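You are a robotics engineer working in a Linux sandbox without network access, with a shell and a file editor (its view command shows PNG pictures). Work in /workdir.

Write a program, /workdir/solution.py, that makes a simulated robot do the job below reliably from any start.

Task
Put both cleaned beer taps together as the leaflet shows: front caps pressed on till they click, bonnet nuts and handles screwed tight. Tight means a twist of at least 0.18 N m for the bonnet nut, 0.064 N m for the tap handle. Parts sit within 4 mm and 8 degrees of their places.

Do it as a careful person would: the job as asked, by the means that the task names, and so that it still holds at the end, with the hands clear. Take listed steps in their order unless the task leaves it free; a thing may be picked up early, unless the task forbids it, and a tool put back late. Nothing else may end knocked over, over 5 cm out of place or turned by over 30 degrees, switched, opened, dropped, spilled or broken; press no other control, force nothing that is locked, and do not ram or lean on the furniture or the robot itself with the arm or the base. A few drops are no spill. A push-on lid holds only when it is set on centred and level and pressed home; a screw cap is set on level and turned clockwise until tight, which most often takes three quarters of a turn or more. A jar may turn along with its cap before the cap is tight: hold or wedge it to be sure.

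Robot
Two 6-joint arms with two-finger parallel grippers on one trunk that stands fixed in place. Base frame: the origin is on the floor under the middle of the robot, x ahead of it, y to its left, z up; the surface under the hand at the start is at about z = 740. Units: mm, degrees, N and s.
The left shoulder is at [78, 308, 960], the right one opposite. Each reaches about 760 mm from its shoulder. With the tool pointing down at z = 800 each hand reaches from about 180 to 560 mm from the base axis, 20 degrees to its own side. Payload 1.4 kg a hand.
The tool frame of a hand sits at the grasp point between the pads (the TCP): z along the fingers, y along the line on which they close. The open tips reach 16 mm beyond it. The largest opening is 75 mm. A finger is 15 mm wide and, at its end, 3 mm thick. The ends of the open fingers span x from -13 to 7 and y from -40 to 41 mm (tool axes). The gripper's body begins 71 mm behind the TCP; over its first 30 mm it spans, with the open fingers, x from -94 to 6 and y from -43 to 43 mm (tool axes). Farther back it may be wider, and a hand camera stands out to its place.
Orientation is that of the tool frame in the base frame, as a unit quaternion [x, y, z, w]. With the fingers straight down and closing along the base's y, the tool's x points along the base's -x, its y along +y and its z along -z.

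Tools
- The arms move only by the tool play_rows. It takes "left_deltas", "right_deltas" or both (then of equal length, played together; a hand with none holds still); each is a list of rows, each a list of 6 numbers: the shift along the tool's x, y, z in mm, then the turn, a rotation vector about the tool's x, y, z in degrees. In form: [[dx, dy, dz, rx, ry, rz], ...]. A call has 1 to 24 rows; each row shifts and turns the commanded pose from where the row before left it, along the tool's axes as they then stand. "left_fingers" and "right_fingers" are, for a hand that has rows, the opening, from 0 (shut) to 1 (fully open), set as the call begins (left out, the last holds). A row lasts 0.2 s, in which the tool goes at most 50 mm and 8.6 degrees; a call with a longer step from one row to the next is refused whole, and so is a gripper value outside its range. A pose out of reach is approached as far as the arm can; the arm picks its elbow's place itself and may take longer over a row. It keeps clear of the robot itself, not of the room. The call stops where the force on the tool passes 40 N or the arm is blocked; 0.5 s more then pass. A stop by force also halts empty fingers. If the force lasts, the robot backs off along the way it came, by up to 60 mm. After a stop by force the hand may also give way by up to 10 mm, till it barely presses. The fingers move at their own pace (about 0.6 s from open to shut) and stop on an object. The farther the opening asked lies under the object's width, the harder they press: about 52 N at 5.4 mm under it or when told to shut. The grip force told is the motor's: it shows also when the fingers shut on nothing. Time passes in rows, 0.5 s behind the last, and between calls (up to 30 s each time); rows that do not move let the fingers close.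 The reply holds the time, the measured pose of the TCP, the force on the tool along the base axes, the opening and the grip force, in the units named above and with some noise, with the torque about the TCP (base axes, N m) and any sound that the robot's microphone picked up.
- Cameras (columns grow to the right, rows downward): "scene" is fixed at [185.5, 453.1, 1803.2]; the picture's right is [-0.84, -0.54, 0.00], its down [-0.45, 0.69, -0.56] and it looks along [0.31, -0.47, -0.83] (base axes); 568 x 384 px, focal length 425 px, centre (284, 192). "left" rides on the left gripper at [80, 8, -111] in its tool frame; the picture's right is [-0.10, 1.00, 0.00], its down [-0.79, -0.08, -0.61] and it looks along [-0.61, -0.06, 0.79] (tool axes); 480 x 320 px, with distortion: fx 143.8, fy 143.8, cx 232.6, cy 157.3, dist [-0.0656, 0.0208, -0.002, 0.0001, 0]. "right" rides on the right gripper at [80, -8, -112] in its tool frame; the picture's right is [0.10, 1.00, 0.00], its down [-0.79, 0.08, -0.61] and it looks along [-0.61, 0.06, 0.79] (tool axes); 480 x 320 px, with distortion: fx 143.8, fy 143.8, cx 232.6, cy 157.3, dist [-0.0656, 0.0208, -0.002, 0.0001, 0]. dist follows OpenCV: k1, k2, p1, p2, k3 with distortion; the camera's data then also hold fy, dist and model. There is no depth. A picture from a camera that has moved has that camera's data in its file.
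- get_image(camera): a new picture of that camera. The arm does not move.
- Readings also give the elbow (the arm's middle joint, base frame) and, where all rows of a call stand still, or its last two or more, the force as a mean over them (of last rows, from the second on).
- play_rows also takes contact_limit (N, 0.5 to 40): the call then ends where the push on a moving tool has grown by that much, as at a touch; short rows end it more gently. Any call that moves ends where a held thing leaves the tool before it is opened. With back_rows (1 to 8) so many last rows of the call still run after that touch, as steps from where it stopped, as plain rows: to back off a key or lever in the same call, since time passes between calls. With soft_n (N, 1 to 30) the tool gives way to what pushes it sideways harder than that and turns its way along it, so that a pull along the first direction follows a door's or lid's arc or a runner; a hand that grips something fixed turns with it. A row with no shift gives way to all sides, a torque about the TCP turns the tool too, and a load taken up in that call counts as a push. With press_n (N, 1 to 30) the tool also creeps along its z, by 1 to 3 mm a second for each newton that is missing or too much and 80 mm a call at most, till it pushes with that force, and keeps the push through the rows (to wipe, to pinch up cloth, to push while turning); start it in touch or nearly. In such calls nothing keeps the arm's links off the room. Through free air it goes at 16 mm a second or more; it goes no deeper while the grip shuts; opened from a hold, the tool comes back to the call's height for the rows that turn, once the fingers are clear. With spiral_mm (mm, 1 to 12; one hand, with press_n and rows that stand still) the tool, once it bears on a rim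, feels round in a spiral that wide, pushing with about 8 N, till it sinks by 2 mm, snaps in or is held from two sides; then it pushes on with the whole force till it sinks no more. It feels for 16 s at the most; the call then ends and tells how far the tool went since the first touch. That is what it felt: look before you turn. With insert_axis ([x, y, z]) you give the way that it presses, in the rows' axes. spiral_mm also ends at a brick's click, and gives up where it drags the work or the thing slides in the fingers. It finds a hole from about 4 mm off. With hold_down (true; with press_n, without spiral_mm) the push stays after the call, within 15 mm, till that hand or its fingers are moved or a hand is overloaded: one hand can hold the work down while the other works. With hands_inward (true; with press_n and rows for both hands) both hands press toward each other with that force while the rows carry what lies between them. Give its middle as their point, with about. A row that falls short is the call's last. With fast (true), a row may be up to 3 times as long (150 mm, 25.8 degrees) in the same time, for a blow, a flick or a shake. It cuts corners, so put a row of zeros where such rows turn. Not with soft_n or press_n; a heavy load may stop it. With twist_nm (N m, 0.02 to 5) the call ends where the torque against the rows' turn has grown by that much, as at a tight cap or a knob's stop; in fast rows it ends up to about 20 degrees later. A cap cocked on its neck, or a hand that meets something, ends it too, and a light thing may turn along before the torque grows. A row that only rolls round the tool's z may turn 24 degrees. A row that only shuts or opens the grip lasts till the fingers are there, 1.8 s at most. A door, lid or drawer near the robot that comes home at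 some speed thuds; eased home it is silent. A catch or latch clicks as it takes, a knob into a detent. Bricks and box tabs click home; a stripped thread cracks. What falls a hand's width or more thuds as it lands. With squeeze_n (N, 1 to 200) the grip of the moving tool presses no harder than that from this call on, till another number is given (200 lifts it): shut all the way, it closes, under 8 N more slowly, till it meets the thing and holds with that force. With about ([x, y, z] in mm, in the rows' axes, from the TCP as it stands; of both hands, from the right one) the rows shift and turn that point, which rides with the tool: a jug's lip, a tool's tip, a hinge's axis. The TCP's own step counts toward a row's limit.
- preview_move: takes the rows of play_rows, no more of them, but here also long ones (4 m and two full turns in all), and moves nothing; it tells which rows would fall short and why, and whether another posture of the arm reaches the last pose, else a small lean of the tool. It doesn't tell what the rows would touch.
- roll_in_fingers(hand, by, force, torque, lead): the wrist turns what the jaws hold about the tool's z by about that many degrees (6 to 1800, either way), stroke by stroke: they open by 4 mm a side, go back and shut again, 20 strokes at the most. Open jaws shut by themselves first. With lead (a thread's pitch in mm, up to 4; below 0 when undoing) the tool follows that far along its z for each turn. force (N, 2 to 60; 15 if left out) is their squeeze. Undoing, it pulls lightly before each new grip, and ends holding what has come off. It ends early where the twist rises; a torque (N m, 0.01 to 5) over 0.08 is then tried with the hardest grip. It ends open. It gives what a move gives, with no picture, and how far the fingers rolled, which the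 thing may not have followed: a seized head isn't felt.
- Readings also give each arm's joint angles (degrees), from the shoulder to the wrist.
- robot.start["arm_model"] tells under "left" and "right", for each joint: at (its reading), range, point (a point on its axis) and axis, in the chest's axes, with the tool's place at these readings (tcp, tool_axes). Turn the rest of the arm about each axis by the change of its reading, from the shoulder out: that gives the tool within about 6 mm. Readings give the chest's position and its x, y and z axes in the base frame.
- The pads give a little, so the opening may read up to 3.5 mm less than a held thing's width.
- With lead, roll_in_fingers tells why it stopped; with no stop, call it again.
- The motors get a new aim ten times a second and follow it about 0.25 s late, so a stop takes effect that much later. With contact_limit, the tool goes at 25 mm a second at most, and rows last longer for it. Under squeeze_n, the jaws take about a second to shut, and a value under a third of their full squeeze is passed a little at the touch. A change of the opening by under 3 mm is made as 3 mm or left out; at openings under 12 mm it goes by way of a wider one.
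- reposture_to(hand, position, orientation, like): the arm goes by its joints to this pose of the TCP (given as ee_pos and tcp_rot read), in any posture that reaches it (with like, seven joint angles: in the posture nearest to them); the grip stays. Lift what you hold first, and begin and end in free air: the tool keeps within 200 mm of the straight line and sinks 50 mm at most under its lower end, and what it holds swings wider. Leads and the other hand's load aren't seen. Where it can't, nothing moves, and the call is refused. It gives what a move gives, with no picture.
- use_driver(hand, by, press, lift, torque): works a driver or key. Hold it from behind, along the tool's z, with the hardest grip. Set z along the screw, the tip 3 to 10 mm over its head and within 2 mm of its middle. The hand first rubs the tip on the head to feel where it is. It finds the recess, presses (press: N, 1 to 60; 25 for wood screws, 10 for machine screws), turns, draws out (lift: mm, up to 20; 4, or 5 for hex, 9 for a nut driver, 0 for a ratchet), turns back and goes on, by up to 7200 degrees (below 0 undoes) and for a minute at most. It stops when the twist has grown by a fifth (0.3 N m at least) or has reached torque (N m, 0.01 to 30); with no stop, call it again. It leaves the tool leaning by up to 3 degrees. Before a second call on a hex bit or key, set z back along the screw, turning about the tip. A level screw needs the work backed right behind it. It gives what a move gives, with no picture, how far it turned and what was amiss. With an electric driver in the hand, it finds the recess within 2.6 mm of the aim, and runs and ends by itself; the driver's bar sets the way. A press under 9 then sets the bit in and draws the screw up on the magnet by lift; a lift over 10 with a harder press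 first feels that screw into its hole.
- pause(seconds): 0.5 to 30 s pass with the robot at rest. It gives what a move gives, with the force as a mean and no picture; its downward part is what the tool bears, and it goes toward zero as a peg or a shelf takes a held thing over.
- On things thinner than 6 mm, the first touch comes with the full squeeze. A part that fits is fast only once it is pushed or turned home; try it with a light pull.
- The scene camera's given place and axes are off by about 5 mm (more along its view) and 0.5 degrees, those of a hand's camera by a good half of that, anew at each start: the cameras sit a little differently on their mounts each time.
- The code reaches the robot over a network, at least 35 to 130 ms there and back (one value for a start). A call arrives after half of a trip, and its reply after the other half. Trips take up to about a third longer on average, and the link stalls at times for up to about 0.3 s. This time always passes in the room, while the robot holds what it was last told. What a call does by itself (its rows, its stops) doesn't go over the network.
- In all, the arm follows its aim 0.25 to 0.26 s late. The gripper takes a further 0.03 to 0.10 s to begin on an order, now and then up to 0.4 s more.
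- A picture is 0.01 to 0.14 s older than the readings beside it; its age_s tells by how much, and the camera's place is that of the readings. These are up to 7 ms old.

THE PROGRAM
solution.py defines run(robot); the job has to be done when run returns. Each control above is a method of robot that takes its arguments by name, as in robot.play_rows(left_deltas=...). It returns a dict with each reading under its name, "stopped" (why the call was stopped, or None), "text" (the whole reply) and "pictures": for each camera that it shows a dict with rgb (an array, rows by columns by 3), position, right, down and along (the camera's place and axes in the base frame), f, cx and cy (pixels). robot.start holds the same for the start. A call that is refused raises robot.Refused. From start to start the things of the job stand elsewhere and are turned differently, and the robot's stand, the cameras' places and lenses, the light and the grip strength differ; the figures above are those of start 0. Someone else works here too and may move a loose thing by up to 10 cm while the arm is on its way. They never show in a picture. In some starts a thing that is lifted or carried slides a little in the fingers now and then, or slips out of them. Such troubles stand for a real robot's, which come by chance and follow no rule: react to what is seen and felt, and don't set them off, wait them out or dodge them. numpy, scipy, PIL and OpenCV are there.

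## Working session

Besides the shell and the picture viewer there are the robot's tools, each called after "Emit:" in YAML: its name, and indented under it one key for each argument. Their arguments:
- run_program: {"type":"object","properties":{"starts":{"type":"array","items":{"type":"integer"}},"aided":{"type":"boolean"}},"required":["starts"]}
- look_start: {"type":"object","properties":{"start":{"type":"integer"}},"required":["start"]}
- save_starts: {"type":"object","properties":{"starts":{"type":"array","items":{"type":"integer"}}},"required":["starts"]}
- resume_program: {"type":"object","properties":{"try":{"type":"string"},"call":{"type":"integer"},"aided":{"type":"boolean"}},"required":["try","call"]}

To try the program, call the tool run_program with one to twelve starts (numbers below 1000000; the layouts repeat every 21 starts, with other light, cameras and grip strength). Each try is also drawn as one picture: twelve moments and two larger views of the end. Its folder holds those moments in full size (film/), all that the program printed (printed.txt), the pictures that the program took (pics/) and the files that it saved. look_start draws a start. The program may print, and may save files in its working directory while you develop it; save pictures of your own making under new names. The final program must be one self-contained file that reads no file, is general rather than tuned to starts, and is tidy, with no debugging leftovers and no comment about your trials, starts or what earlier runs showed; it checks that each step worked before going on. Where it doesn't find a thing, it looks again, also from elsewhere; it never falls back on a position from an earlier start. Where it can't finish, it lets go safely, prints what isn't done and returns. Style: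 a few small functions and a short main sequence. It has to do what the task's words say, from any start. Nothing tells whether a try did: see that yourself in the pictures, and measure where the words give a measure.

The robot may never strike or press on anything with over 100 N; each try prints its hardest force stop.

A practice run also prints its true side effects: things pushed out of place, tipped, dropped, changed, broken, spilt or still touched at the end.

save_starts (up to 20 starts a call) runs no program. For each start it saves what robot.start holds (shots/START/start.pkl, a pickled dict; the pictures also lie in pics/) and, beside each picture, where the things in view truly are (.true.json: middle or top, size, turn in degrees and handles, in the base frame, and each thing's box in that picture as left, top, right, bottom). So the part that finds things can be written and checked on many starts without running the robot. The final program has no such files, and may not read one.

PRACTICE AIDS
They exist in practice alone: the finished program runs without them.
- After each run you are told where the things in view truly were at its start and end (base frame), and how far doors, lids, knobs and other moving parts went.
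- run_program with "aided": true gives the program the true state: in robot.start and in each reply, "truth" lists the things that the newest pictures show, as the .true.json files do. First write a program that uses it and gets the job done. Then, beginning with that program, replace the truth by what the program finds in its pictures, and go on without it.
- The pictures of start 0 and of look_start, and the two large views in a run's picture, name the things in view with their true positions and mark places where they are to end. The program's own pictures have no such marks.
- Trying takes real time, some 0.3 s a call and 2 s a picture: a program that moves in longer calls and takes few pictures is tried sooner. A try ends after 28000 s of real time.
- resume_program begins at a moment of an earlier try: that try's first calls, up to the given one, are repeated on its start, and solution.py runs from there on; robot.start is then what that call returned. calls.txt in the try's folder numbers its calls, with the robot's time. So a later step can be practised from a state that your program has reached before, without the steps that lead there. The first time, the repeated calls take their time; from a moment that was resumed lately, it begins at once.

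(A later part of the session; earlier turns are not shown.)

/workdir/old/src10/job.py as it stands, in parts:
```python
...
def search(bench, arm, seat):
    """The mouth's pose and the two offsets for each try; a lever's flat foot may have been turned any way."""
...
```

```bash
cd /workdir; grep -n '^[0-9]* [0-9]*s #' runs/036_start181/dev.txt | cut -c1-80; awk '/#[0-9]+ put_on right (ball )?lever/,/#[0-9]+ put_on right (ball )?washer/' runs/036_start181/dev.txt | cut -c1-220 | head -90
```

```text
2:34 57s #0 put_on left piston
31:199 379s #1 g left piston
33:211 407s #2 put_on left front cap
44:274 506s #3 put_on left ball lever
58:351 655s #4 put_on left ball washer
66:392 728s #5 put_on left bonnet nut
86:536 1007s #6 put_on right piston
94:609 1117s #7 g right piston
96:619 1133s #8 put_on right front cap
107:672 1219s #9 put_on right ball lever
237:1080 2136s #10 put_on right ball washer
327:1196 2351s #11 put_on right bonnet nut
362:1234 2414s #12 put_on left beer badge
672 1219s #9 put_on right ball lever
672 1219s   plan 3.8 right w8 y20p45r-0
682 1232s   grasp 6.5 [-59.9 -239.9 69.1]
684 1235s   picked [-60.1 -240.2 47.3] T[-56 -240 78]y-90t1 Gerr [-0.7 0.0 0.2 0.0 -0.0 -0.0]
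685 1237s DROP right ball lever [-44.7 -149.1 139.7]
686 1238s    ! play_rows None heard: thud
687 1240s TROUBLE injected 0.62 [-0.1 0.2 -0.1]
722 1312s survey badge[12 260 48]0.69 handle[12 -240 58]0.70 badge[12 -340 48]0.66 handle[13 323 23]0.67 nut[-121 -357 22]0.54 collar[-45 -471 7]0.63 collar[-67 3 6]0.58 lever[-21 -104 14]0.38 washer[60 -240 7]0.40
728 1352s   inspect ball lever GONE [-20.7 -104.4 14.2] [-0.07 -1.00 0.02] 0.38 T[-27 -104 7]y112t95
764 1421s survey handle[12 -240 58]0.73 badge[11 260 48]0.60 badge[14 -340 47]0.61 handle[13 323 23]0.75 nut[-121 -356 22]0.58 collar[-45 -471 7]0.66 collar[-66 4 6]0.60 washer[51 -232 16]0.62 lever[-27 -105 9]0.45
771 1450s   inspect ball lever sure [-28.1 -105.0 10.0] [0.41 0.91 -0.09] 0.49 T[-27 -104 7]y112t95
771 1450s   plan 29.8 left w8 y-5p34r33F DETOUR [-205 0 7][-0.7 0.7 -0.1]
789 1485s TROUBLE the fingers missed the part 0.61 [-0.2 -0.0 -0.0]
801 1511s   inspect ball lever GONE [-27.3 -103.2 8.7] [0.41 0.90 -0.11] 0.49 T[-17 -108 7]y158t95
839 1592s survey handle[12 -240 58]0.75 badge[12 -340 47]0.62 badge[12 260 48]0.64 handle[13 323 22]0.76 collar[-66 4 6]0.69 nut[-122 -356 21]0.61 collar[-45 -471 6]0.66 washer[52 -232 16]0.51 lever[-14 -123 4]0.32
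845 1628s   inspect ball lever GONE [-13.9 -122.5 3.6] [0.05 1.00 -0.02] 0.32 T[-17 -108 7]y158t95
877 1692s survey handle[12 -240 58]0.74 badge[12 260 48]0.66 badge[12 -340 48]0.61 handle[13 324 22]0.71 nut[-121 -356 21]0.57 collar[-45 -471 6]0.65 collar[-66 4 6]0.55 washer[59 -226 10]0.43 lever[-178 -225 3]0.33
885 1724s   inspect ball lever GONE [-177.5 -224.6 3.1] [-0.06 1.00 -0.03] 0.33 T[-17 -108 7]y158t95
919 1786s survey handle[12 -240 58]0.73 badge[12 -340 48]0.65 badge[12 260 48]0.63 handle[14 323 21]0.75 washer[52 -231 16]0.67 nut[-121 -356 22]0.59 collar[-45 -471 6]0.65 collar[-67 4 6]0.57 lever[39 245 15]0.50
927 1820s   inspect ball lever GONE [39.3 245.3 15.2] [0.61 -0.71 -0.35] 0.50 T[-17 -108 7]y158t95
961 1889s survey handle[12 -240 58]0.73 badge[12 -340 48]0.63 badge[13 260 48]0.64 handle[13 324 22]0.73 nut[-122 -356 22]0.56 collar[-66 4 6]0.56 collar[-45 -471 6]0.61 washer[56 -231 14]0.45 lever[-178 -226 9]0.32
961 1889s TROUBLE no ball lever found 0.31 [-0.0 -0.3 0.2]
969 1922s   inspect ball lever sure [-177.7 -221.2 7.6] [-0.03 -1.00 0.03] 0.40 T[-17 -108 7]y158t95
969 1922s   plan 10.7 right w8 y46p41r31F
974 1931s    ! play_rows stopped in row 11 (right hand): the force on the tool passed its limit at 59 N (the readings are from after the stop); the commanded pose is now the measured one stops so far: 1, the hardest at 5
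975 1932s    ! reposture_to None stops so far: 1, the hardest at 59 N
975 1932s TROUBLE stopped in row 11 (right hand): the force on the tool passed its limit at 59 N (the readings are from after the stop); the commanded pose is now the measured one 0.56 [0.1 -0.1 0.0]
976 1933s    ! reposture_to None stops so far: 1, the hardest at 59 N
977 1934s    ! reposture_to None stops so far: 1, the hardest at 59 N
978 1935s    ! play_rows None stops so far: 1, the hardest at 59 N
979 1937s    ! play_rows None stops so far: 1, the hardest at 59 N
980 1938s    ! play_rows None stops so far: 1, the hardest at 59 N
981 1944s    ! play_rows None stops so far: 1, the hardest at 59 N
982 1945s    ! play_rows None stops so far: 1, the hardest at 59 N
984 1949s    ! play_rows None stops so far: 1, the hardest at 59 N
986 1952s    ! play_rows None stops so far: 1, the hardest at 59 N
987 1952s   inspect ball lever sure [-178.5 -223.1 8.3] [0.01 -1.00 0.00] 0.40 T[-17 -108 7]y158t95
987 1952s   plan 12.1 right w8 y50p41r30F
988 1954s    ! play_rows None stops so far: 1, the hardest at 59 N
989 1957s    ! play_rows None stops so far: 1, the hardest at 59 N
990 1960s    ! play_rows None stops so far: 1, the hardest at 59 N
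992 1965s    ! play_rows None stops so far: 1, the hardest at 59 N
993 1971s    ! play_rows None stops so far: 1, the hardest at 59 N
994 1973s    ! play_rows None stops so far: 1, the hardest at 59 N
995 1975s    ! play_rows None stops so far: 1, the hardest at 59 N
996 1977s    ! play_rows None stops so far: 1, the hardest at 59 N
997 1980s    ! play_rows stopped in row 8 (right hand): the force on the tool passed its limit at 40 N (the readings are from after the stop); the commanded pose is now the measured one stops so far: 2, the hardest at 59
998 1981s    ! reposture_to None stops so far: 2, the hardest at 59 N
998 1981s TROUBLE stopped in row 8 (right hand): the force on the tool passed its limit at 40 N (the readings are from after the stop); the commanded pose is now the measured one 0.51 [0.0 0.0 0.0]
999 1982s    ! reposture_to None stops so far: 2, the hardest at 59 N
1000 1982s    ! reposture_to None stops so far: 2, the hardest at 59 N
1001 1983s    ! play_rows None stops so far: 2, the hardest at 59 N
1002 1986s    ! play_rows None stops so far: 2, the hardest at 59 N
1003 1987s    ! play_rows None stops so far: 2, the hardest at 59 N
1004 1991s    ! play_rows None stops so far: 2, the hardest at 59 N
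1006 1994s    ! play_rows None stops so far: 2, the hardest at 59 N
1008 1997s    ! play_rows None stops so far: 2, the hardest at 59 N
1009 1997s   inspect ball lever sure [-178.0 -221.4 7.7] [-0.01 -1.00 0.01] 0.39 T[-17 -108 7]y158t95
1009 1997s   plan 13.4 right w8 y47p42r32F
1010 1999s    ! play_rows None stops so far: 2, the hardest at 59 N
1011 2002s    ! play_rows None stops so far: 2, the hardest at 59 N
1012 2004s    ! play_rows None stops so far: 2, the hardest at 59 N
1014 2007s    ! play_rows stopped in row 10 (right hand): the force on the tool passed its limit at 40 N (the readings are from after the stop); the commanded pose is now the measured one stops so far: 3, the hardest at 
1015 2008s    ! reposture_to None stops so far: 3, the hardest at 59 N
1015 2008s TROUBLE stopped in row 10 (right hand): the force on the tool passed its limit at 40 N (the readings are from after the stop); the commanded pose is now the measured one 0.52 [0.0 -0.0 -0.0]
1016 2009s    ! reposture_to None stops so far: 3, the hardest at 59 N
1017 2010s    ! reposture_to None stops so far: 3, the hardest at 59 N
1018 2010s    ! play_rows None stops so far: 3, the hardest at 59 N
1019 2013s    ! play_rows None stops so far: 3, the hardest at 59 N
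1020 2014s    ! play_rows None stops so far: 3, the hardest at 59 N
1021 2016s    ! play_rows None stops so far: 3, the hardest at 59 N
1022 2017s    ! play_rows None stops so far: 3, the hardest at 59 N
1024 2021s    ! play_rows None stops so far: 3, the hardest at 59 N
1026 2023s    ! play_rows None stops so far: 3, the hardest at 59 N
1027 2023s   inspect ball lever sure [-178.0 -224.0 7.8] [-0.02 -1.00 0.00] 0.46 T[-17 -108 7]y158t95
1027 2023s   plan 12.9 right w8 y35p35r29F
1028 2025s    ! play_rows None stops so far: 3, the hardest at 59 N
1029 2026s    ! play_rows None stops so far: 3, the hardest at 59 N
1030 2032s    ! play_rows None stops so far: 3, the hardest at 59 N
1031 2033s    ! play_rows None stops so far: 3, the hardest at 59 N
1033 2036s    ! play_rows None stops so far: 3, the hardest at 59 N
1034 2041s    ! play_rows None stops so far: 3, the hardest at 59 N
1035 2047s    ! play_rows None stops so far: 3, the hardest at 59 N
1036 2048s    ! play_rows None stops so far: 3, the hardest at 59 N
1037 2050s    ! play_rows None stops so far: 3, the hardest at 59 N
1038 2052s    ! play_rows None stops so far: 3, the hardest at 59 N
1039 2054s    ! play_rows None stops so far: 3, the hardest at 59 N
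1040 2056s    ! play_rows None stops so far: 3, the hardest at 59 N
1041 2058s    ! play_rows None stops so far: 3, the hardest at 59 N
1042 2061s    ! play_rows None stops so far: 3, the hardest at 59 N
```

```bash
cd /workdir; sed -n '195,420p' runs/036_start181/dev.txt | grep -v 'None stops so far' | cut -c1-230 | head -70
```

```text
1054 2093s   grasp 8.7 [-176.2 -243.3 15.7]
1056 2095s   picked [-177.7 -221.1 7.6] T[-17 -108 7]y158t95 Gerr [1.1 0.0 0.2 -0.0 -0.1 0.0]
1059 2103s    OFF [24.8 100.9 70.5] tilt -0 0.22
1062 2106s    OFF [-1.7 100.8 60.2] tilt -1 0.25
1064 2109s    OFF [-8.1 98.9 57.9] tilt -0 0.25
1066 2110s    OFF [-8.6 102.7 57.3] tilt -1 0.18
1073 2119s   aim [1.1 -1.7 1.0 -0.9 -0.7 -0.7] 0.18 [0.7 -59.2 143.5] T[0 58 130]y-91t0 y29p70r-1
1075 2130s   slot [0] [-0.0 -57.7 130.2] T[0 58 130]y-91t0
1076 2132s   in [0.1 0.2 -5.2]
1080 2136s   check T[0 58 130]y-91t0 0.34 [-1.1 1.7 -3.9]
1080 2136s #10 put_on right ball washer
1087 2149s   inspect ball washer sure [60.4 -235.5 6.9] [-0.02 0.01 1.00] 0.61 T[51 -232 16]y31t0
1087 2149s   plan 46.8 right w16 y-64p30r-21 DETOUR [-160 -60 6][0.0 0.0 1.0]
1097 2166s TROUBLE the fingers missed the part 0.65 [-0.5 -1.5 0.5]
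1108 2179s   inspect ball washer GONE [60.0 -236.5 7.1] [-0.03 -0.00 1.00] 0.61 T[-100 -161 6]y52t0
1142 2246s survey handle[12 -240 57]0.70 badge[12 260 48]0.68 badge[12 -340 49]0.63 handle[13 323 23]0.68 collar[-67 5 6]0.60 nut[-121 -356 22]0.53 washer[-100 -161 6]0.64 washer[-48 -471 6]0.55
1149 2277s   inspect brass collar sure [-45.1 -470.9 6.5] [-0.01 0.01 1.00] 0.62 T[-45 -471 6]y-83t0
1155 2289s   inspect ball washer sure [-100.2 -160.8 6.3] [0.01 -0.02 1.00] 0.68 T[-100 -161 6]y52t0
1155 2289s   plan 5.5 right w16 y21p40r1
1170 2308s   grasp 14.6 [-101.4 -161.6 10.9]
1172 2311s   picked [-100.4 -160.6 6.1] T[-97 -159 36]y52t0 Gerr [-1.1 0.0 0.6 -0.0 -0.4 -0.0]
1185 2325s   aim [0.4 0.1 -0.4 0.2 0.4 0.6] 0.56 [-2.0 -59.6 173.0] T[-2 -60 172]y62t7 y31p48r0
1188 2340s   in [1.5 -0.5 1.0]
1196 2351s   check T[-1 -58 129]y63t40 0.35 [-1.0 -0.8 -6.5]
1196 2351s #11 put_on right bonnet nut
1203 2364s   inspect bonnet nut sure [-121.0 -356.5 21.5] [-0.02 0.01 1.00] 0.45 T[-121 -356 21]y-96t0
1203 2364s   plan 4.3 right w32.5 y-10p36r-0
1216 2382s   grasp 31.7 [-121.6 -356.1 23.9]
1219 2385s   picked [-121.0 -356.6 21.5] T[-121 -357 51]y-96t0 Gerr [-0.2 0.0 0.4 -0.0 0.1 0.0]
1227 2396s   aim [-0.6 -0.0 -0.1 0.3 0.8 0.2] 0.52 [-1.5 -58.7 160.4] T[-2 -60 160]y-56t5 y30p43r0
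1230 2410s   in [-0.7 0.5 0.0]
1234 2414s   check T[0 -58 133]y-56t0 0.43 [-0.6 0.5 -0.1]
1234 2414s #12 put_on left beer badge
1234 2414s   plan 4.0 left w49.6 y-1p50r-1
1247 2436s   grasp 48.4 [11.7 260.4 59.0]
1250 2440s   picked [12.1 260.0 47.8] T[13 260 78]y-90t0 Gerr [0.2 0.0 0.4 0.0 0.3 -0.0]
1251 2441s DROP left beer badge [14.2 257.1 81.7]
1253 2444s TROUBLE injected 0.63 [0.2 0.3 0.0]
1288 2509s survey handle[12 -240 59]0.74 badge[12 -340 48]0.62 badge[-34 251 15]0.63 handle[13 323 22]0.72 collar[-66 4 7]0.56 collar[-45 -471 6]0.63
1295 2555s   inspect beer badge sure [-34.4 251.5 13.5] [-0.98 0.21 0.00] 0.66 T[-34 252 13]y-102t90
1295 2555s   plan 25.8 left w49.6 y28p40r-0 DETOUR [-205 60 3][0.7 0.7 0.0]
1307 2577s   grasp 48.2 [-44.9 254.5 20.5]
```

```bash
cd /workdir; cat src/find.py
```

```text
# ---------------------------------------------------------------- finding the station and the loose parts

TABLE_Z = 740
CELL = 2


def grid(x, y):
    return np.stack(np.meshgrid(np.arange(*x, CELL), np.arange(*y, CELL), 0., indexing="ij"), -1)[:, :, 0]


GRID = grid((-256, 280), (-580, 580))


def ground(points):
    """Height of the table, the tray or the plate under each point."""
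    x, y = points[..., 0], abs(points[..., 1])
    return TRAY_TOP * ((abs(x + 60) < 115) & (abs(y - TRAY_Y) < 100)) + 5.5 * ((abs(x - 41.2) < 50) & (y < 140))


def near_edge(point):
    return len(set(ground(point + 11 * np.array([X, Y, -X, -Y])))) > 1


def disc(radius):
    return cv2.getStructuringElement(cv2.MORPH_ELLIPSE, (radius // CELL * 2 + 1,) * 2)


def log_colours(picture, points):
    return np.log(picture.colours(picture.pixels(points)).clip(0) + 15)


def find_station(picture):
    """The station's pose in the robot's frame, from the gaps that its trays and plate leave in the green mat."""
    area, near = grid((50, 950), (-850, 750)) + Z * (TABLE_Z + 8), grid((-240, 140), (-480, 480))
    colours = log_colours(picture, area)
    green = (colours[..., 1] - np.maximum(colours[..., 0], colours[..., 2])).clip(0, .17)
    green = (green - cv2.blur(green, (45, 45))) * picture.inside(picture.pixels(area))
    best = (0, None)
    for yaw in range(-16, 17, 4):
        mat = np.float32(ground(near @ turn(Z * yaw)) == 0)
        _, score, _, (j, i) = cv2.minMaxLoc(cv2.matchTemplate(green, mat - cv2.blur(mat, (45, 45)), cv2.TM_CCORR))
        best = max(best, (score, frame(area[i, j] - near[0, 0] - Z * 8, turn(Z * yaw))), key=lambda b: b[0])
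    pose = Match([picture], STATION, best[1], np.diag([6, 6, 1, .3, .3, 1.5])).pose
    return frame((*pose[:2, 3], TABLE_Z), turn(Z * turn_of(pose[:3, :3])))


class Part:
    def __init__(self, kind, pose, support=1., seen=0.):
        self.kind, self.pose, self.support, self.seen = kind, pose, support, seen
        self.in_hand, self.gripped, self.misses = None, None, 0
        self.fitted, self.sure = False, self.in_holder

    @property
    def place(self):
        return self.pose[:3, 3]

    @property
    def evidence(self):
        return (self.support - .22) * self.seen ** .5

    @property
    def in_holder(self):
        return any(kind in self.kind.like and norm(pose[:3, 3] - self.place) < 6 for kind, pose in HOLDERS)

    def overlaps(self, other):
        return any(a.kind.shape.gaps(local(a.pose, [b.place]), 50)[0] < b.kind.balls[0, 3] / 2 for a, b in ((self, other), (other, self)))


class Map:
    """The bench from above. walls: the distance of each cell from large things that stand on the mat."""

    def __init__(self, pictures):
        heights = ground(GRID)
        floor, mat = GRID + Z * heights[..., None], heights == 0
        surfaces = [cv2.erode(np.uint8(heights == h), disc(2)) for h in np.unique(heights)]
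        self.layers, bare = [], ~mat
        for picture in pictures:
            sight = unit(floor - picture.eye)
            seen = picture.inside(picture.pixels(floor)) & (sight[..., 2] < -.33)
            seen[seen] = ~picture.screened(floor[seen] + sight[seen] * 1.5 + Z * 2)
            colours = log_colours(picture, floor)
            light, hue = sum(self.contrast(colours, np.float32(seen * surface)) for surface in surfaces)
            weight = seen * sum(surfaces) * -sight[..., 2] ** 3 * (picture.f / norm(floor - picture.eye)) ** 2
            self.layers.append((np.float32(sight / sight[..., 2:])[..., 1::-1], np.float32(weight), light, hue))
            green = colours @ vec(-.5, 1, -.5)
            bare |= seen & (green > .42 * np.percentile(np.r_[green[seen & mat], .3], 70))
        large = cv2.morphologyEx(np.uint8(~bare & (GRID[..., 0] > 55)), cv2.MORPH_OPEN, disc(30))
        self.walls = cv2.distanceTransform(1 - large, cv2.DIST_L2, 5).clip(0, 200) * CELL

    @staticmethod
    def contrast(colours, mask):
        """How much each cell of a surface differs in light and in hue from the surface around it."""
        trust = mask
        for size in ((51, 51), (41, 41), (25, 25)):
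            change = colours - cv2.blur(colours * trust[..., None], size) / (cv2.blur(trust, size)[..., None] + 1e-6)
            light = change @ np.full(3, 1 / 3, np.float32)
            hue = norm(change - light[..., None])
            trust = mask / (1 + ((np.maximum(light, -.7 * light) ** 2 + 9 * hue ** 2) / .15 ** 2) ** 2)
        return mask * np.array([light, hue])

    def solid(self, height, dark):
        """How surely something fills each cell at this height; dark weighs what is darker than the ground."""
        cells, sums = np.float32((GRID - GRID[0, 0])[..., 1::-1]), 0
        for slope, weight, light, hue in self.layers:
            odd = np.maximum((1 - dark) * light, -dark * light) ** 2 + (4 * hue) ** 2
            sums = sums + cv2.remap(np.dstack([weight * np.log(.05 + odd / (odd + .05)), weight]),
                                    (cells - height * slope) / CELL, None, cv2.INTER_LINEAR)
        return np.exp((sums[..., 0] - .03) / (sums[..., 1] + .01))

    def blobs(self, kind, rests, height, dark):
        """The poses in which a part would fill a blob, the likeliest first."""
        solid, scores = self.solid(height, dark), []
        for rest in rests:
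            inner = np.zeros((2 * int(kind.half / CELL) + 17,) * 2, np.float32)
            for piece in kind.shape.solids:
                cells = apply(rest, piece.corners)[:, 1::-1] / CELL + len(inner) // 2
                cv2.fillConvexPoly(inner, cv2.convexHull(np.int32(cells * 16)), 1, shift=4)
            outer = cv2.dilate(inner, disc(8)) - inner
            scores.append(cv2.filter2D(solid, -1, inner / inner.sum() - outer / outer.sum()))
        scores = np.float32(scores) * (self.walls > 2 + kind.half)
        best = scores.max(0)
        peaks = np.argwhere((best == cv2.dilate(best, disc(14))) & (best > .08))
        return [resting(kind, rests[scores[:, i, j].argmax()], GRID[i, j]) for i, j in sorted(peaks, key=lambda p: -best[tuple(p)])]


def rests(kind, step, on_edge=False):
    """The ways in which a part can lie, at headings a step apart; a ring may lean on an edge."""
    return [spin(Z * yaw) @ spin(-Y * tilt) @ spin(Z * roll)
            for tilt in kind.tilts + [35] * (on_edge and kind in RINGS) for roll in (0, 90)[:1 + (kind is PISTON)]
            for yaw in range(0, 1 if tilt % 180 == 0 else 180 if kind in RINGS and tilt == 90 else 360, step)]


def resting(kind, rest, place):
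    return shifted(rest, vec(*place[:2], ground(place) - apply(rest, kind.corners)[:, 2].min()))


def unlikely(pictures, part):
    """Whether a match is sunk into something, has the wrong colour, or is just a tray's edge, which looks like a lever."""
    core = np.outer((0, -.85, .85), Z * part.kind.half)[:3 if part.kind.half > 20 else 1]
    points = apply(part.pose, core)
    if (np.minimum(STATION.gaps(points, 20), points[:, 2] - ground(points)) + part.kind.shape.gaps(core, 0)).min() < -3.5:
        return True
    if part.kind in RINGS + CUPS:
        yellow = [log_colours(picture, apply(part.pose, WASHER.corners * .75)) @ (X - Z) for picture in pictures]
        return (np.percentile(yellow, 75) > .5) != (part.kind is COLLAR)
    return part.kind is LEVER and all(map(near_edge, points))


def locate(pictures, kind, pose, spread, **options):
    """The part of this kind that rests near this pose."""
    upright = abs(pose[2, 2]) > .995
    freedom = (1, 1, .2, .3, .3, .001 if kind.round else 1) if upright else (1, 1, .7, 1.5, 1.5, 4 if kind.half < 20 else 2)
    match = Match(pictures, kind.shape, pose, np.diag(freedom) * spread, **options)
    part = Part(kind, match.pose, match.support, match.seen)
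    if pictures and not part.in_holder and unlikely(pictures, part):
        part.support -= .5
    return part


def track(pictures, kind, pose, shifts, turns, pivot=None):
    """The match of a part near this pose in pictures from one side, where only shifts across the line of sight show."""
    ray = unit(pose[:3, 3] - pictures[-1].eye)
    return Match(pictures, kind.shape, pose, block_diag((np.eye(3) - np.outer(ray, ray)) @ shifts, np.eye(3) * turns), pivot)


def identify(pictures, kind, pose):
    """The part that fits best where one like this seemed to be."""
    place = pose[:3, 3]
    if kind in RINGS + CUPS:
        guesses = [(k, resting(k, rest, place)) for k in kind.like for rest in rests(k, 30 if k is CAP else 45, near_edge(place))]
    elif Part(kind, pose).in_holder:
        guesses = [(k, nudged(pose, vec(0, 0, 0, 0, 0, yaw))) for k in kind.like for yaw in ((0,) if kind.round else (-15, 0, 15))]
    elif kind in BADGES:
        guesses = [(k, pose @ nudged(np.eye(4), vec(0, 0, 0, angle, 0, 0), DISC)) for k in kind.like for angle in range(0, 360, 24)]
    else:
        guesses = [(kind, nudged(pose, vec(*pose[:3, 2] * along, 0, 0, yaw)) @ spin(Z * roll))
                   for along in (-14, 0, 14) for yaw in (0, 180) for roll in (0, 90)[:2 - kind.round]]
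    pictures = [p for p in pictures if p.inside(p.pixels(place), 8) and not p.screened(place[None] + Z * 5)[0]]
    pictures = [p.toward(place, 15 + kind.half) for p in sorted(pictures, key=lambda p: norm(p.eye - place))[:4]]
    rough = [locate(pictures, *guess, 3 + kind.half / 20, most=240, limits=(16, 3)) for guess in guesses]
    fine = [locate(pictures, part.kind, part.pose, 1.5) for part in sorted(rough, key=lambda part: -part.evidence)[:3]]
    return max(fine, key=lambda part: part.evidence)


def find_parts(pictures, known, doubted):
    """The walls on the bench, and the known parts with those that the pictures show; what is like a doubted one counts less."""
    parts = list(known)

    def missing(kind):
        return sum(k in kind.like for k in STOCK) > sum(part.kind in kind.like for part in parts)

    def add(candidates, least):
        for part, other in itertools.product(candidates, doubted):
            part.support -= .08 * (part.kind in other.kind.like and norm(part.place - other.place) < 20)
        for part in sorted(candidates, key=lambda part: -part.evidence):
            if part.support > least and missing(part.kind) and not any(map(part.overlaps, parts)):
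                parts.append(part)
                for picture in pictures:
                    picture.screens.append((part.kind.shape, part.pose, 1))

    add([identify(pictures, kind, pose) for kind, pose in HOLDERS if missing(kind)], .3)
    bench_map = Map(pictures)
    for most, least in ((10, .42), (36, .3)):
        candidates = []
        for kind, height, dark, roll in ((COLLAR, 8, .1, 0), (CAP, 21, 0, 0), (HANDLE, 7, .7, 0), (PISTON, 7, .1, 0),
                                         (LEVER, 7, .1, 0), (BEER, 5, .3, 0), (BEER, 10, .1, 90), (BEER, 25, .3, 90)):
            if missing(kind):
                poses = bench_map.blobs(kind, rests(kind, 15) @ spin(Z * roll) if kind.half > 20 else [np.eye(4)], height, dark)
                poses = [pose for pose in poses if not any(map(Part(kind, pose).overlaps, parts))]
                candidates += [identify(pictures, kind, pose) for pose in poses[:most]]
        add(candidates, least)
    return bench_map.walls, parts
```

```bash
cd /workdir; awk '/#12 put_on left beer badge/,0' runs/036_start181/dev.txt | grep -v 'None stops so far' | cut -c1-260 | sed -n '8,40p'; cat > t93.py <<'E'
import glob,re,sys,collections,numpy as np
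S=collections.defaultdict(list)
for f in sorted(glob.glob('runs/03[046]_*/dev.txt')):
    step=None
    for l in open(f):
        m=re.search(r'#\d+ (\w+) (left|right) (.*)',l)
        if m: step=m.group(1)+' '+m.group(3)
        m=re.search(r'  check (\S.*) (\d\.\d\d) \[(.*)\]$',l)
        if m: S[step].append((float(m.group(2)),*map(float,m.group(3).split()),f[5:17]))
for k,v in S.items():
    a=np.array([x[:4] for x in v]); print(k,len(v),'sup',np.sort(a[:,0])[:5],np.median(a[:,0]),'z',np.sort(a[:,3])[[0,1,2,-3,-2,-1]],'xy',np.sort(np.hypot(a[:,1],a[:,2]))[-3:].round(1))
E
python3 t93.py
```

```text
1295 2555s   inspect beer badge sure [-34.4 251.5 13.5] [-0.98 0.21 0.00] 0.66 T[-34 252 13]y-102t90
1295 2555s   plan 25.8 left w49.6 y28p40r-0 DETOUR [-205 60 3][0.7 0.7 0.0]
1307 2577s   grasp 48.2 [-44.9 254.5 20.5]
1309 2579s   picked [-34.5 251.6 13.4] T[-33 251 45]y-102t90 Gerr [-0.8 0.0 -0.5 -0.0 0.2 -0.0]
1318 2602s   put down y-95p40r-0 [-205 60 3] [0.7 0.7 0.0]
1325 2611s   inspect beer badge sure [-202.5 60.8 4.3] [0.72 0.69 0.01] 0.53 T[-204 61 3]y135t90
1325 2611s   plan 7.5 left w49.6 y-136p35r-0F
1329 2621s    ! play_rows None the left forearm leant on something, up to 4 N stops so far: 3, the hardest at 59 N
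1330 2623s    ! play_rows None the left forearm leant on something, up to 13 N stops so far: 3, the hardest at 59 N
1331 2624s    ! play_rows stopped in row 3 (left hand): the arm was blocked (forearm on something outside); the commanded pose is now the measured one the left forearm leant on something, up to 45 N stops so far: 4, the hardest at 59 N stopped in row 3 (left h
1332 2625s    ! reposture_to None the left forearm leant on something, up to 10 N stops so far: 4, the hardest at 59 N
1332 2625s TROUBLE stopped in row 3 (left hand): the arm was blocked (forearm on something outside); the commanded pose is now the measured one 0.72 [-0.0 -0.0 0.0]
1333 2625s    ! reposture_to None the left forearm leant on something, up to 8 N stops so far: 4, the hardest at 59 N
1334 2626s    ! play_rows None the left forearm leant on something, up to 6 N stops so far: 4, the hardest at 59 N
1335 2628s    ! play_rows None the left forearm leant on something, up to 4 N stops so far: 4, the hardest at 59 N
1345 2658s   inspect beer badge sure [-202.4 61.0 4.3] [0.72 0.69 0.01] 0.53 T[-204 61 3]y135t90
1345 2658s   plan 9.2 left w49.6 y-126p35r0F
1353 2673s    ! play_rows None the left forearm leant on something, up to 35 N stops so far: 4, the hardest at 59 N
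1354 2674s    ! play_rows stopped in row 2 (left hand): the arm was blocked (forearm on something outside); the commanded pose is now the measured one the left forearm leant on something, up to 48 N hardest press of base, trunk or arm so far: 39 N stops so far
1355 2675s    ! reposture_to None the left forearm leant on something, up to 37 N hardest press of base, trunk or arm so far: 39 N stops so far: 5, the hardest at 59 N
1355 2675s TROUBLE stopped in row 2 (left hand): the arm was blocked (forearm on something outside); the commanded pose is now the measured one 0.74 [-0.0 -0.0 0.0]
1356 2676s    ! reposture_to None the left forearm leant on something, up to 6 N hardest press of base, trunk or arm so far: 39 N stops so far: 5, the hardest at 59 N
1357 2676s    ! play_rows None the left forearm leant on something, up to 6 N hardest press of base, trunk or arm so far: 39 N stops so far: 5, the hardest at 59 N
1358 2678s    ! play_rows None the left forearm leant on something, up to 5 N hardest press of base, trunk or arm so far: 39 N stops so far: 5, the hardest at 59 N
1359 2679s    ! reposture_to None the left forearm leant on something, up to 5 N hardest press of base, trunk or arm so far: 39 N stops so far: 5, the hardest at 59 N
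1360 2684s    ! play_rows None the left forearm leant on something, up to 5 N hardest press of base, trunk or arm so far: 39 N stops so far: 5, the hardest at 59 N
1361 2687s    ! play_rows None hardest press of base, trunk or arm so far: 39 N stops so far: 5, the hardest at 59 N
1363 2691s    ! play_rows None hardest press of base, trunk or arm so far: 39 N stops so far: 5, the hardest at 59 N
1365 2693s    ! play_rows None hardest press of base, trunk or arm so far: 39 N stops so far: 5, the hardest at 59 N
1366 2693s   inspect beer badge sure [-202.4 60.9 4.2] [0.72 0.69 0.00] 0.53 T[-204 61 3]y135t90
1366 2693s   plan 8.1 left w49.6 y-136p35r0F
1367 2695s    ! play_rows None hardest press of base, trunk or arm so far: 39 N stops so far: 5, the hardest at 59 N
1368 2701s    ! play_rows None hardest press of base, trunk or arm so far: 39 N stops so far: 5, the hardest at 59 N
put_on front cap 66 sup [0.38 0.42 0.42 0.43 0.43] 0.49 z [-0.2 -0.2 -0.2  0.6  0.6  0.7] xy [0.5 0.6 0.6]
put_on ball lever 62 sup [0.34 0.35 0.36 0.41 0.42] 0.52 z [-3.9 -3.1 -2.9  1.4  1.5  1.7] xy [1.3 1.5 2. ]
put_on ball washer 59 sup [0.35 0.37 0.39 0.44 0.46] 0.56 z [-6.5 -1.8 -1.7 -0.1  0.2  0.3] xy [0.6 0.6 1.3]
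put_on bonnet nut 59 sup [0.3  0.35 0.36 0.38 0.38] 0.45 z [-0.6 -0.6 -0.5  0.6  0.6  2.7] xy [1.7 1.7 2.5]
screw bonnet nut 37 sup [0.28 0.35 0.36 0.36 0.38] 0.49 z [-1.  -0.6 -0.5  0.3  0.5  0.5] xy [1.4 1.4 1.5]
put_on brass collar 35 sup [0.3  0.31 0.31 0.31 0.36] 0.49 z [-1.  -0.8 -0.6  0.7  0.9  1.4] xy [0.5 0.5 0.6]
put_on tap handle 35 sup [0.5  0.51 0.55 0.56 0.56] 0.66 z [-6.2 -4.4 -4.   1.   1.3  1.4] xy [1.6 1.8 1.8]
screw tap handle 35 sup [0.54 0.55 0.55 0.57 0.58] 0.67 z [-0.4 -0.3 -0.2  0.9  0.9  0.9] xy [1.6 1.6 1.9]
put_on badge 18 sup [0.54 0.59 0.61 0.61 0.62] 0.67 z [-1.4 -1.1 -1.1 -0.1 -0.1  0. ] xy [1.  1.1 1.2]
put_on beer badge 11 sup [0.6  0.61 0.61 0.63 0.63] 0.64 z [-0.8 -0.7 -0.7 -0.   0.2  0.3] xy [1.3 1.3 1.3]
put_on water badge 11 sup [0.52 0.53 0.61 0.63 0.63] 0.63 z [-7.1 -0.8 -0.8 -0.1  0.   0. ] xy [0.7 0.7 0.7]
```

```bash
cd /workdir; ls runs/036_start181/ runs/036_start181/film; cat src/arm.py; sed -n 1,117p src/models.py
```

```text
runs/036_start181/:
calls.txt
dev.txt
film
film.png
log.pkl
pics
printed.txt
solution.py

runs/036_start181/film:
00_0s.png
01_53s.png
02_140s.png
03_267s.png
04_412s.png
05_644s.png
06_1010s.png
07_1243s.png
08_1533s.png
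09_1909s.png
10_2476s.png
11_2920s.png
# ---------------------------------------------------------------- the arms

JOINTS = [0, 1, 3, 4, 5, 6]


class Trouble(Exception):
    """A step did not go as planned."""


def wrapped(angle):
    return (angle + 180) % 360 - 180


class Chain:
    """Kinematics of one arm as its motors see it, in the robot's base frame."""

    def __init__(self, start, name):
        model = start["arm_model"][name]
        chest = frame(start["chest position"], np.transpose(start["chest axes"]))
        self.at = np.array(model["at"])[JOINTS]
        self.limits = np.array(model["range"])[JOINTS].T
        self.points = apply(chest, model["point"])[JOINTS]
        self.axes = unit(np.array(model["axis"])[JOINTS] @ chest[:3, :3].T)
        self.tcp = chest @ frame(model["tcp"], Rotation.from_matrix(np.transpose(model["tool_axes"])).as_matrix())

    def links(self, q):
        """Tool pose, and the joints' points and axes."""
        T, points, axes = np.eye(4), [], []
        for point, axis, angle in zip(self.points, self.axes, q - self.at):
            points.append(apply(T, point))
            axes.append(T[:3, :3] @ axis)
            R = turn(axis * angle)
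            T = T @ frame(point - R @ point, R)
        return T @ self.tcp, np.array(points), np.array(axes)

    def pose(self, q):
        return self.links(q)[0]

    def jacobian(self, q, at=(0, 0, 0)):
        T, points, axes = self.links(q)
        return np.vstack([np.radians(np.cross(axes, apply(T, at) - points)).T, axes.T])

    def load(self, q):
        """Torque of the arm's own weight on each joint, N m."""
        T, p, axes = self.links(q)
        centres = np.array([p[0], (p[1] + p[2]) / 2, (p[2] + p[3]) / 2, (p[3] + p[4]) / 2, p[5], apply(T, (-42, 0, -100))])
        weights = np.triu(np.ones((6, 6))) * vec(0, 1.47, .98, .47, .4, .7) * 9.81e-3
        levers = weights @ centres - weights.sum(1)[:, None] * p
        return levers[:, 0] * axes[:, 1] - levers[:, 1] * axes[:, 0]

    def solve(self, T):
        """Joint angles for one or many tool poses, and the degrees left to the nearest limit."""
        p, axes = self.points, self.axes
        wrist = p[5] + axes[5] * (axes[5] @ (p[4] - p[5]))

        def in_plane(T):
            """The wrist's place and axes in the arm's upright plane, as complex numbers."""
            M = T @ inv(self.tcp)
            w, roll = M[..., :3, :3] @ wrist + M[..., :3, 3] - p[0], M[..., :3, :3] @ axes[5]
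            out = unit(w * (1, 1, 0))
            flat = lambda v: (v * out).sum(-1) + 1j * v[..., 2]
            pitch = flat(roll) / abs(flat(roll))
            swing = np.einsum("...i,...ij->...j", out * pitch.imag[..., None] - Z * pitch.real[..., None], M[..., :3, :3])
            return (flat, flat(w), pitch, np.arctan2(out[..., 1], out[..., 0]) * np.sign(axes[0, 2]),
                    -np.arcsin((roll * np.cross(Z, out)).sum(-1).clip(-1, 1)),
                    -np.arctan2(np.cross(axes[4], swing) @ axes[5], swing @ axes[4]))

        flat, w0, pitch0, *angles0 = in_plane(self.tcp)
        _, w, pitch, *angles = in_plane(T)
        upper, fore = flat(p[2] - p[1]), flat(p[3] - p[2])
        reach = w - (w0 - flat(p[3] - p[0])) * pitch / pitch0 - flat(p[1] - p[0])
        bend = np.arccos(np.clip((abs(reach) ** 2 - abs(upper) ** 2 - abs(fore) ** 2) / (2 * abs(upper * fore)), -1, 1))
        elbow = bend + np.angle(fore / upper)
        shoulder = -np.angle(reach / (upper + fore * np.exp(-1j * elbow)))
        base, swing, roll = (a - a0 for a, a0 in zip(angles, angles0))
        q = wrapped(self.at + np.degrees(np.stack([base, shoulder, elbow, -np.angle(pitch / pitch0) - shoulder - elbow, swing, roll], -1)))
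        return q, np.minimum(np.minimum(q - self.limits[0], self.limits[1] - q).min(-1), (np.degrees(bend) - 12) / 2)


class Calibration:
    """Kalman filter for where the tool and its camera truly are in the station's frame."""

    BASE, ZERO, BEND, MOUNT, WANDER = (slice(i, i + 6) for i in range(0, 30, 6))
    SPREAD = np.r_[15, 15, 5, .7, .7, 1.5, 1.5, 1.5, 1.5, 2.5, 2, 2, 0, .15, .25, .6, .4, .3,
                   2.5, 2, 3, .35, .35, .35, .8, .8, .8, .2, .2, .2]

    def __init__(self, chain, station, mount):
        self.chain, self.base, self.nominal_mount = chain, inv(station), mount
        self.x, self.P = np.zeros(30), np.diag(self.SPREAD ** 2)
        self.last, self.limits = chain.at, chain.limits.copy()
        self.limits[0, 2] = 8 + chain.solve(shifted(chain.tcp, X * 999))[0][2]  # the elbow stays a little bent

    def tool(self, q, x=None):
        x = self.x if x is None else x
        T = self.chain.pose(q + x[self.ZERO] + x[self.BEND] * self.chain.load(q))
        return nudged(self.base @ nudged(T, x[self.BASE], self.chain.points[0]), x[self.WANDER])

    def mount(self, x=None):
        return nudged(self.nominal_mount, (self.x if x is None else x)[self.MOUNT])

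    def rough(self, T):
        """Joint angles and their margins for many poses at once."""
        q, margin = self.chain.solve(inv(nudged(np.eye(4), self.x[self.BASE], self.chain.points[0])) @ inv(self.base) @ T)
        return q - self.x[self.ZERO], margin - 3

    def solve(self, T, within=2):
        """Joint angles that bring the tool this near to the pose, in mm and degrees."""
        q = self.rough(T)[0]
        for _ in range(3):
            aim = self.chain.pose(q)
            q = np.clip(q + self.chain.solve(aim @ inv(self.tool(q)) @ T)[0] - self.chain.solve(aim)[0], *self.limits)
        if abs(step_to(self.tool(q), T)).max() > within:
            raise Trouble("a pose is out of reach")
        return q

    def travel(self, q):
        """What the model leaves unexplained is forgotten as the arm moves on."""
        keep = np.ones(30)
        keep[self.WANDER] = .9 * np.exp(-norm(q - self.last) / 30)
        self.x, self.last = self.x * keep, q
        self.P = self.P * np.outer(keep, keep) + np.diag(self.SPREAD ** 2 * (1 - keep ** 2))

    def sight(self, picture, shape, camera, x, P):
        """The match of the shape in the picture, and the filter's state after it."""
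        picture.pose = camera(x)
        H = np.array([step_to(picture.pose, camera(x + .01 * e)) * 100 for e in np.eye(30)]).T
        S = H @ P @ H.T
        match = Match([picture], shape, np.eye(4), np.linalg.cholesky(S) * 1.3, picture.eye)
        gain, after = P @ H.T @ inv(S), inv(inv(S) + match.information)
        return match, x + gain @ step_to(picture.pose, inv(match.pose) @ picture.pose), P - gain @ (S - after) @ gain.T

    def learn(self, picture, shape, camera, searches=0):
        """Learns from a shape in whose frame the camera stands at camera(x); searches more widely if it fits badly."""
        best = self.sight(picture, shape, camera, self.x, self.P)
        doubt, good = np.r_[self.SPREAD[self.BASE] * .7, np.zeros(24)], max(.54, best[0].support + .07)
        for _ in range(searches):
            if best[0].support < .54 and best[0].seen > 200:
                other = self.sight(picture, shape, camera, RANDOM.normal(self.x, doubt), self.P + np.diag(doubt ** 2))
                best = other if other[0].support > good else best
        self.support = best[0].support
        if self.support > .4:
            _, self.x, self.P = best
        return self.support > .4


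# ---------------------------------------------------------------- the station, the parts and the gripper
# The station's frame has its origin on the table, midway between the taps' necks; x points away from the robot.

LEFT, RIGHT = 1, -1
TAP_Y, BORE_Z, NECK_TOP, SPIGOT_X = 58, 100.5, 126.5, -29
BAR_TOP, SLOT_X, SLOT_Y = 128, 55.1, 112
TRAY_Y, TRAY_TOP = 300, 10
UNSEEN = (ANY, 0)


def span(middle, half):
    return middle - half, middle + half


def station_side(side):
    y, tray = side * TAP_Y, side * TRAY_Y
    return [
        box((-175, 54.7), span(tray, 100), (1, TRAY_TOP), NOT_GREEN),
        box(span(-60, 11.9), span(tray + 60, 11.9), (9, 30.3), ANY, .7),
        box(span(12, 9.8), span(tray - 40, 14.8), (9, 28.3), ANY, .7),
        box((-144, -106.5), span(tray + 60, 3.5), (9, 21.5), ANY, .5),
        rod((12, tray + 60, 9), (12, tray + 60, 22), 3.5, *UNSEEN, sides=8),
        box(span(-123, 12), span(tray, 9), (9, 17), *UNSEEN),
        rod((55, side * 100, 5), (55, side * 100, 76), 9, ANY, .3),
        box(span(SLOT_X, 3.5), span(side * SLOT_Y, 7.7), (BAR_TOP - 1, BAR_TOP + .2)),
        rod((35.3, y, BORE_Z), (41, y, BORE_Z), 17.1, ANY, .5),
        rod((-21.3, y, BORE_Z), (36, y, BORE_Z), 13.9),
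        rod((SPIGOT_X + 1, y, BORE_Z), (-20, y, BORE_Z), 9.7, ANY, .5),
        rod((SPIGOT_X, y, BORE_Z), (-27, y, BORE_Z), 8.2),
        rod((0, y, BORE_Z), (0, y, NECK_TOP), 12),
        rod((0, y, NECK_TOP - 1), (0, y, NECK_TOP + .2), 9, ANY, .5),
        rod((21.3, y, 90), (4.8, y, 46), 6, ANY, .5),
        box((15, 37), (y + side * 14, y + side * 32), (82, 105), *UNSEEN)]


STATION = Shape([box((-8.6, 91.1), span(0, 140), (1.5, 5.5), ANY, .7), box((40.2, 70), span(0, 134.7), (74.8, BAR_TOP))]
                + station_side(LEFT) + station_side(RIGHT))


def turned(profile, *look):
    """Convex body of revolution about z, from pairs of a height and a radius."""
    rings = [rod(Z * a, Z * b, (r, s)).corners for (a, r), (b, s) in zip(profile, profile[1:])]
    return Solid(np.unique(np.vstack(rings).round(6), axis=0), *look)


def hole(at, radius):
    return rod(Z * at * .9, Z * (at + np.sign(at) * .2), radius, DARK)


class Kind:
    """A kind of part; it goes on along its -z. It lies at one of the tilts; a round one looks alike all round its z."""

    def __init__(self, name, solids, width, tilts, round=True):
        self.name, self.shape, self.width, self.tilts, self.round = name, Shape(solids), width, tilts, round
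        self.like, self.corners = (self,), np.vstack([s.corners for s in solids])
        self.half = self.corners[:, 2].max().round()
        heights = np.linspace(-self.half + width / 4, self.half - width / 4, 5)
        self.balls = np.array([(0, 0, z, min(width * .6, 25)) for z in heights])


BRASS, RED, BLUE, DISC = vec(.9, .1, -1), vec(1, -.5, -.5), vec(-.9, -.3, 1.2), Z * 10.7
PISTON = Kind("piston", [box(span(0, 5.5), span(0, 5.5), (-26, 15), BRASS), rod(Z * 14, Z * 34, 3.5, ANY, .6),
                         rod(Z * -25.9, Z * -34, (5.3, 1.5), ANY, .5), box(span(0, 5.7), span(0, 2.5), (-7.5, .5), DARK)], 11, [90], False)
CAP = Kind("front cap", [turned([(10, 11), (8, 13.2), (-10, 13.2)]), hole(-10, 10.3)], 26.5, [0, 90, 180])
LEVER = Kind("ball lever", [rod(Z * -6, Z * 34, 3.9), rod(Z * -34, Z * -16, 2.5, ANY, .5),
                            turned([(-11 - 8 * np.cos(a), 8 * np.sin(a)) for a in np.linspace(.35, 2.65, 7)])], 8, [93])
WASHER = Kind("ball washer", [rod(Z * -6, Z * 6, 8), hole(6, 4.4), hole(-6, 4.4)], 16, [0, 90])
NUT = Kind("bonnet nut", [turned([(-11, 16.2), (8.5, 16.2), (11, 14)]), hole(11, 4.6), hole(-11, 12.3)], 32.5, [0, 90, 180])
COLLAR = Kind("brass collar", [rod(Z * -6, Z * 6, 10), hole(6, 4.6), hole(-6, 4.6)], 20, [0, 90])
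HANDLE = Kind("tap handle", [turned([(-47, 8), (28, 12.8), (38, 12.5), (44, 9.5), (47, 5)]), hole(-47, 4.3)], 20, [86.5])
BEER, WATER = (Kind(name, [rod(DISC - X * 3, DISC + X * 3, 24.8, hue, sides=32), box(span(0, 2.8), span(0, 7), (-35.5, -12), hue)],
                    49.6, [90], False) for name, hue in (("beer badge", RED), ("water badge", BLUE)))
RINGS = WASHER.like = COLLAR.like = WASHER, COLLAR
CUPS = NUT.like = CAP.like = NUT, CAP
BADGES = BEER.like = WATER.like = BEER, WATER
KEYED = PISTON, LEVER, *BADGES
STOCK = (PISTON, LEVER, HANDLE, *RINGS, *CUPS) * 2 + BADGES
AHEAD = spin(-Y * 90)
HOLDERS = [(kind, shifted(pose, Y * side * TRAY_Y)) for side, badge in zip((LEFT, RIGHT), BADGES) for kind, pose in (
    (PISTON, frame((-130, 60, 27)) @ AHEAD), (LEVER, frame((-60, 60, 48))), (HANDLE, frame((12, 60, 57))), (badge, frame((12, -40, 47))))]

PAD = vec(1, 0, 9)
FINGER = [(7, 16, 1.5), (-3.5, 16, 1.5), (7, -14, 6.3), (-29, -14, 3), (7, -54, 22.5), (-60, -54, 20)]


@functools.lru_cache(None)
def gripper(opening):
    """What the gripper hides from its own camera."""
    solids = [box((-96, 10), span(0, 46), (-92, -68), *UNSEEN), rod((-44, 0, -220), (-44, 0, -90), 31, *UNSEEN, sides=10),
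              box((-96, 10), span(0, opening / 2 + 27), (-74, -52), *UNSEEN)]
    for side, piece in itertools.product((LEFT, RIGHT), (FINGER[:4], FINGER[2:])):
        solids.append(Solid([(x, side * (opening / 2 + y), z) for x, z, thick in piece for y in (0, thick)], *UNSEEN))
    return Shape(solids)


def gripper_edges(side):
    """The edges that the open gripper shows to its own camera; the right one mirrors the left."""
    both = [[(7.6, 36.4, 8.7), (7.6, 39.3, -43.3)], [(-8.9, 36.9, 8.7), (-40.9, 38.4, -29.3)],
            [(7.6, 38.7, 14.7), (7.6, 43.8, -13.7), (7.6, 60, -53), (7.6, 60.7, -61.3)]]
    lines = both + [np.multiply(line, (1, -1, 1)) for line in both] + [
        [(-38.5, 27.4, -86), (-38.5, 27.4, -108)], [(-35, -26.6, -86), (-35, -26.6, -108)],
        [(3, -56, -66.8), (-29, -56, -66.8)], [(7.1, -2, -74.7), (7.1, -22, -74.7)], [(7.1, 5, -64.6), (7.1, 26, -64.6)]]
    return Shape([], [edge(*np.multiply(ends, (1, side, 1))) for line in lines for ends in zip(line, line[1:])])


@functools.lru_cache(None)
def hand_balls(side, opening):
    """Balls (x, y, z, radius) that cover the hand: fingers, slide, motor, and the camera on its rod."""
    finger = [(x, 1, 15, 1) for x in (6, 1.5, -2.5)] + [(x, 1.5, 8, 2) for x in (5, -1, -8)] + [(x, 2, 0, 3) for x in (4, -5, -14)]
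    finger += [(x, 3, -10, 4) for x in (3, -10, -22)] + [(x, 4.5, -22, 6) for x in (2, -15, -31)]
    finger += [(x, 7, -37, 9) for x in (-1, -22, -42)] + [(x, 11, -57, 12) for x in range(-2, -90, -20)]
    balls = [(x, way * (opening / 2 + y), z, r) for x, y, z, r in finger for way in (1, -1)]
    balls += [(x, y, -80, 12) for x in range(-4, -90, -20) for y in (-33, -11, 11, 33) if x in (-4, -84) or abs(y) > 20]
    balls += [(-44, 0, z, 30) for z in range(-100, -190, -20)] + [(-44, 0, -220, 42)]
    return np.array(balls + [(x, side * 5, -120, 9) for x in range(-5, 70, 16)] + [(86, side * 8, -120, 17)], float)
```

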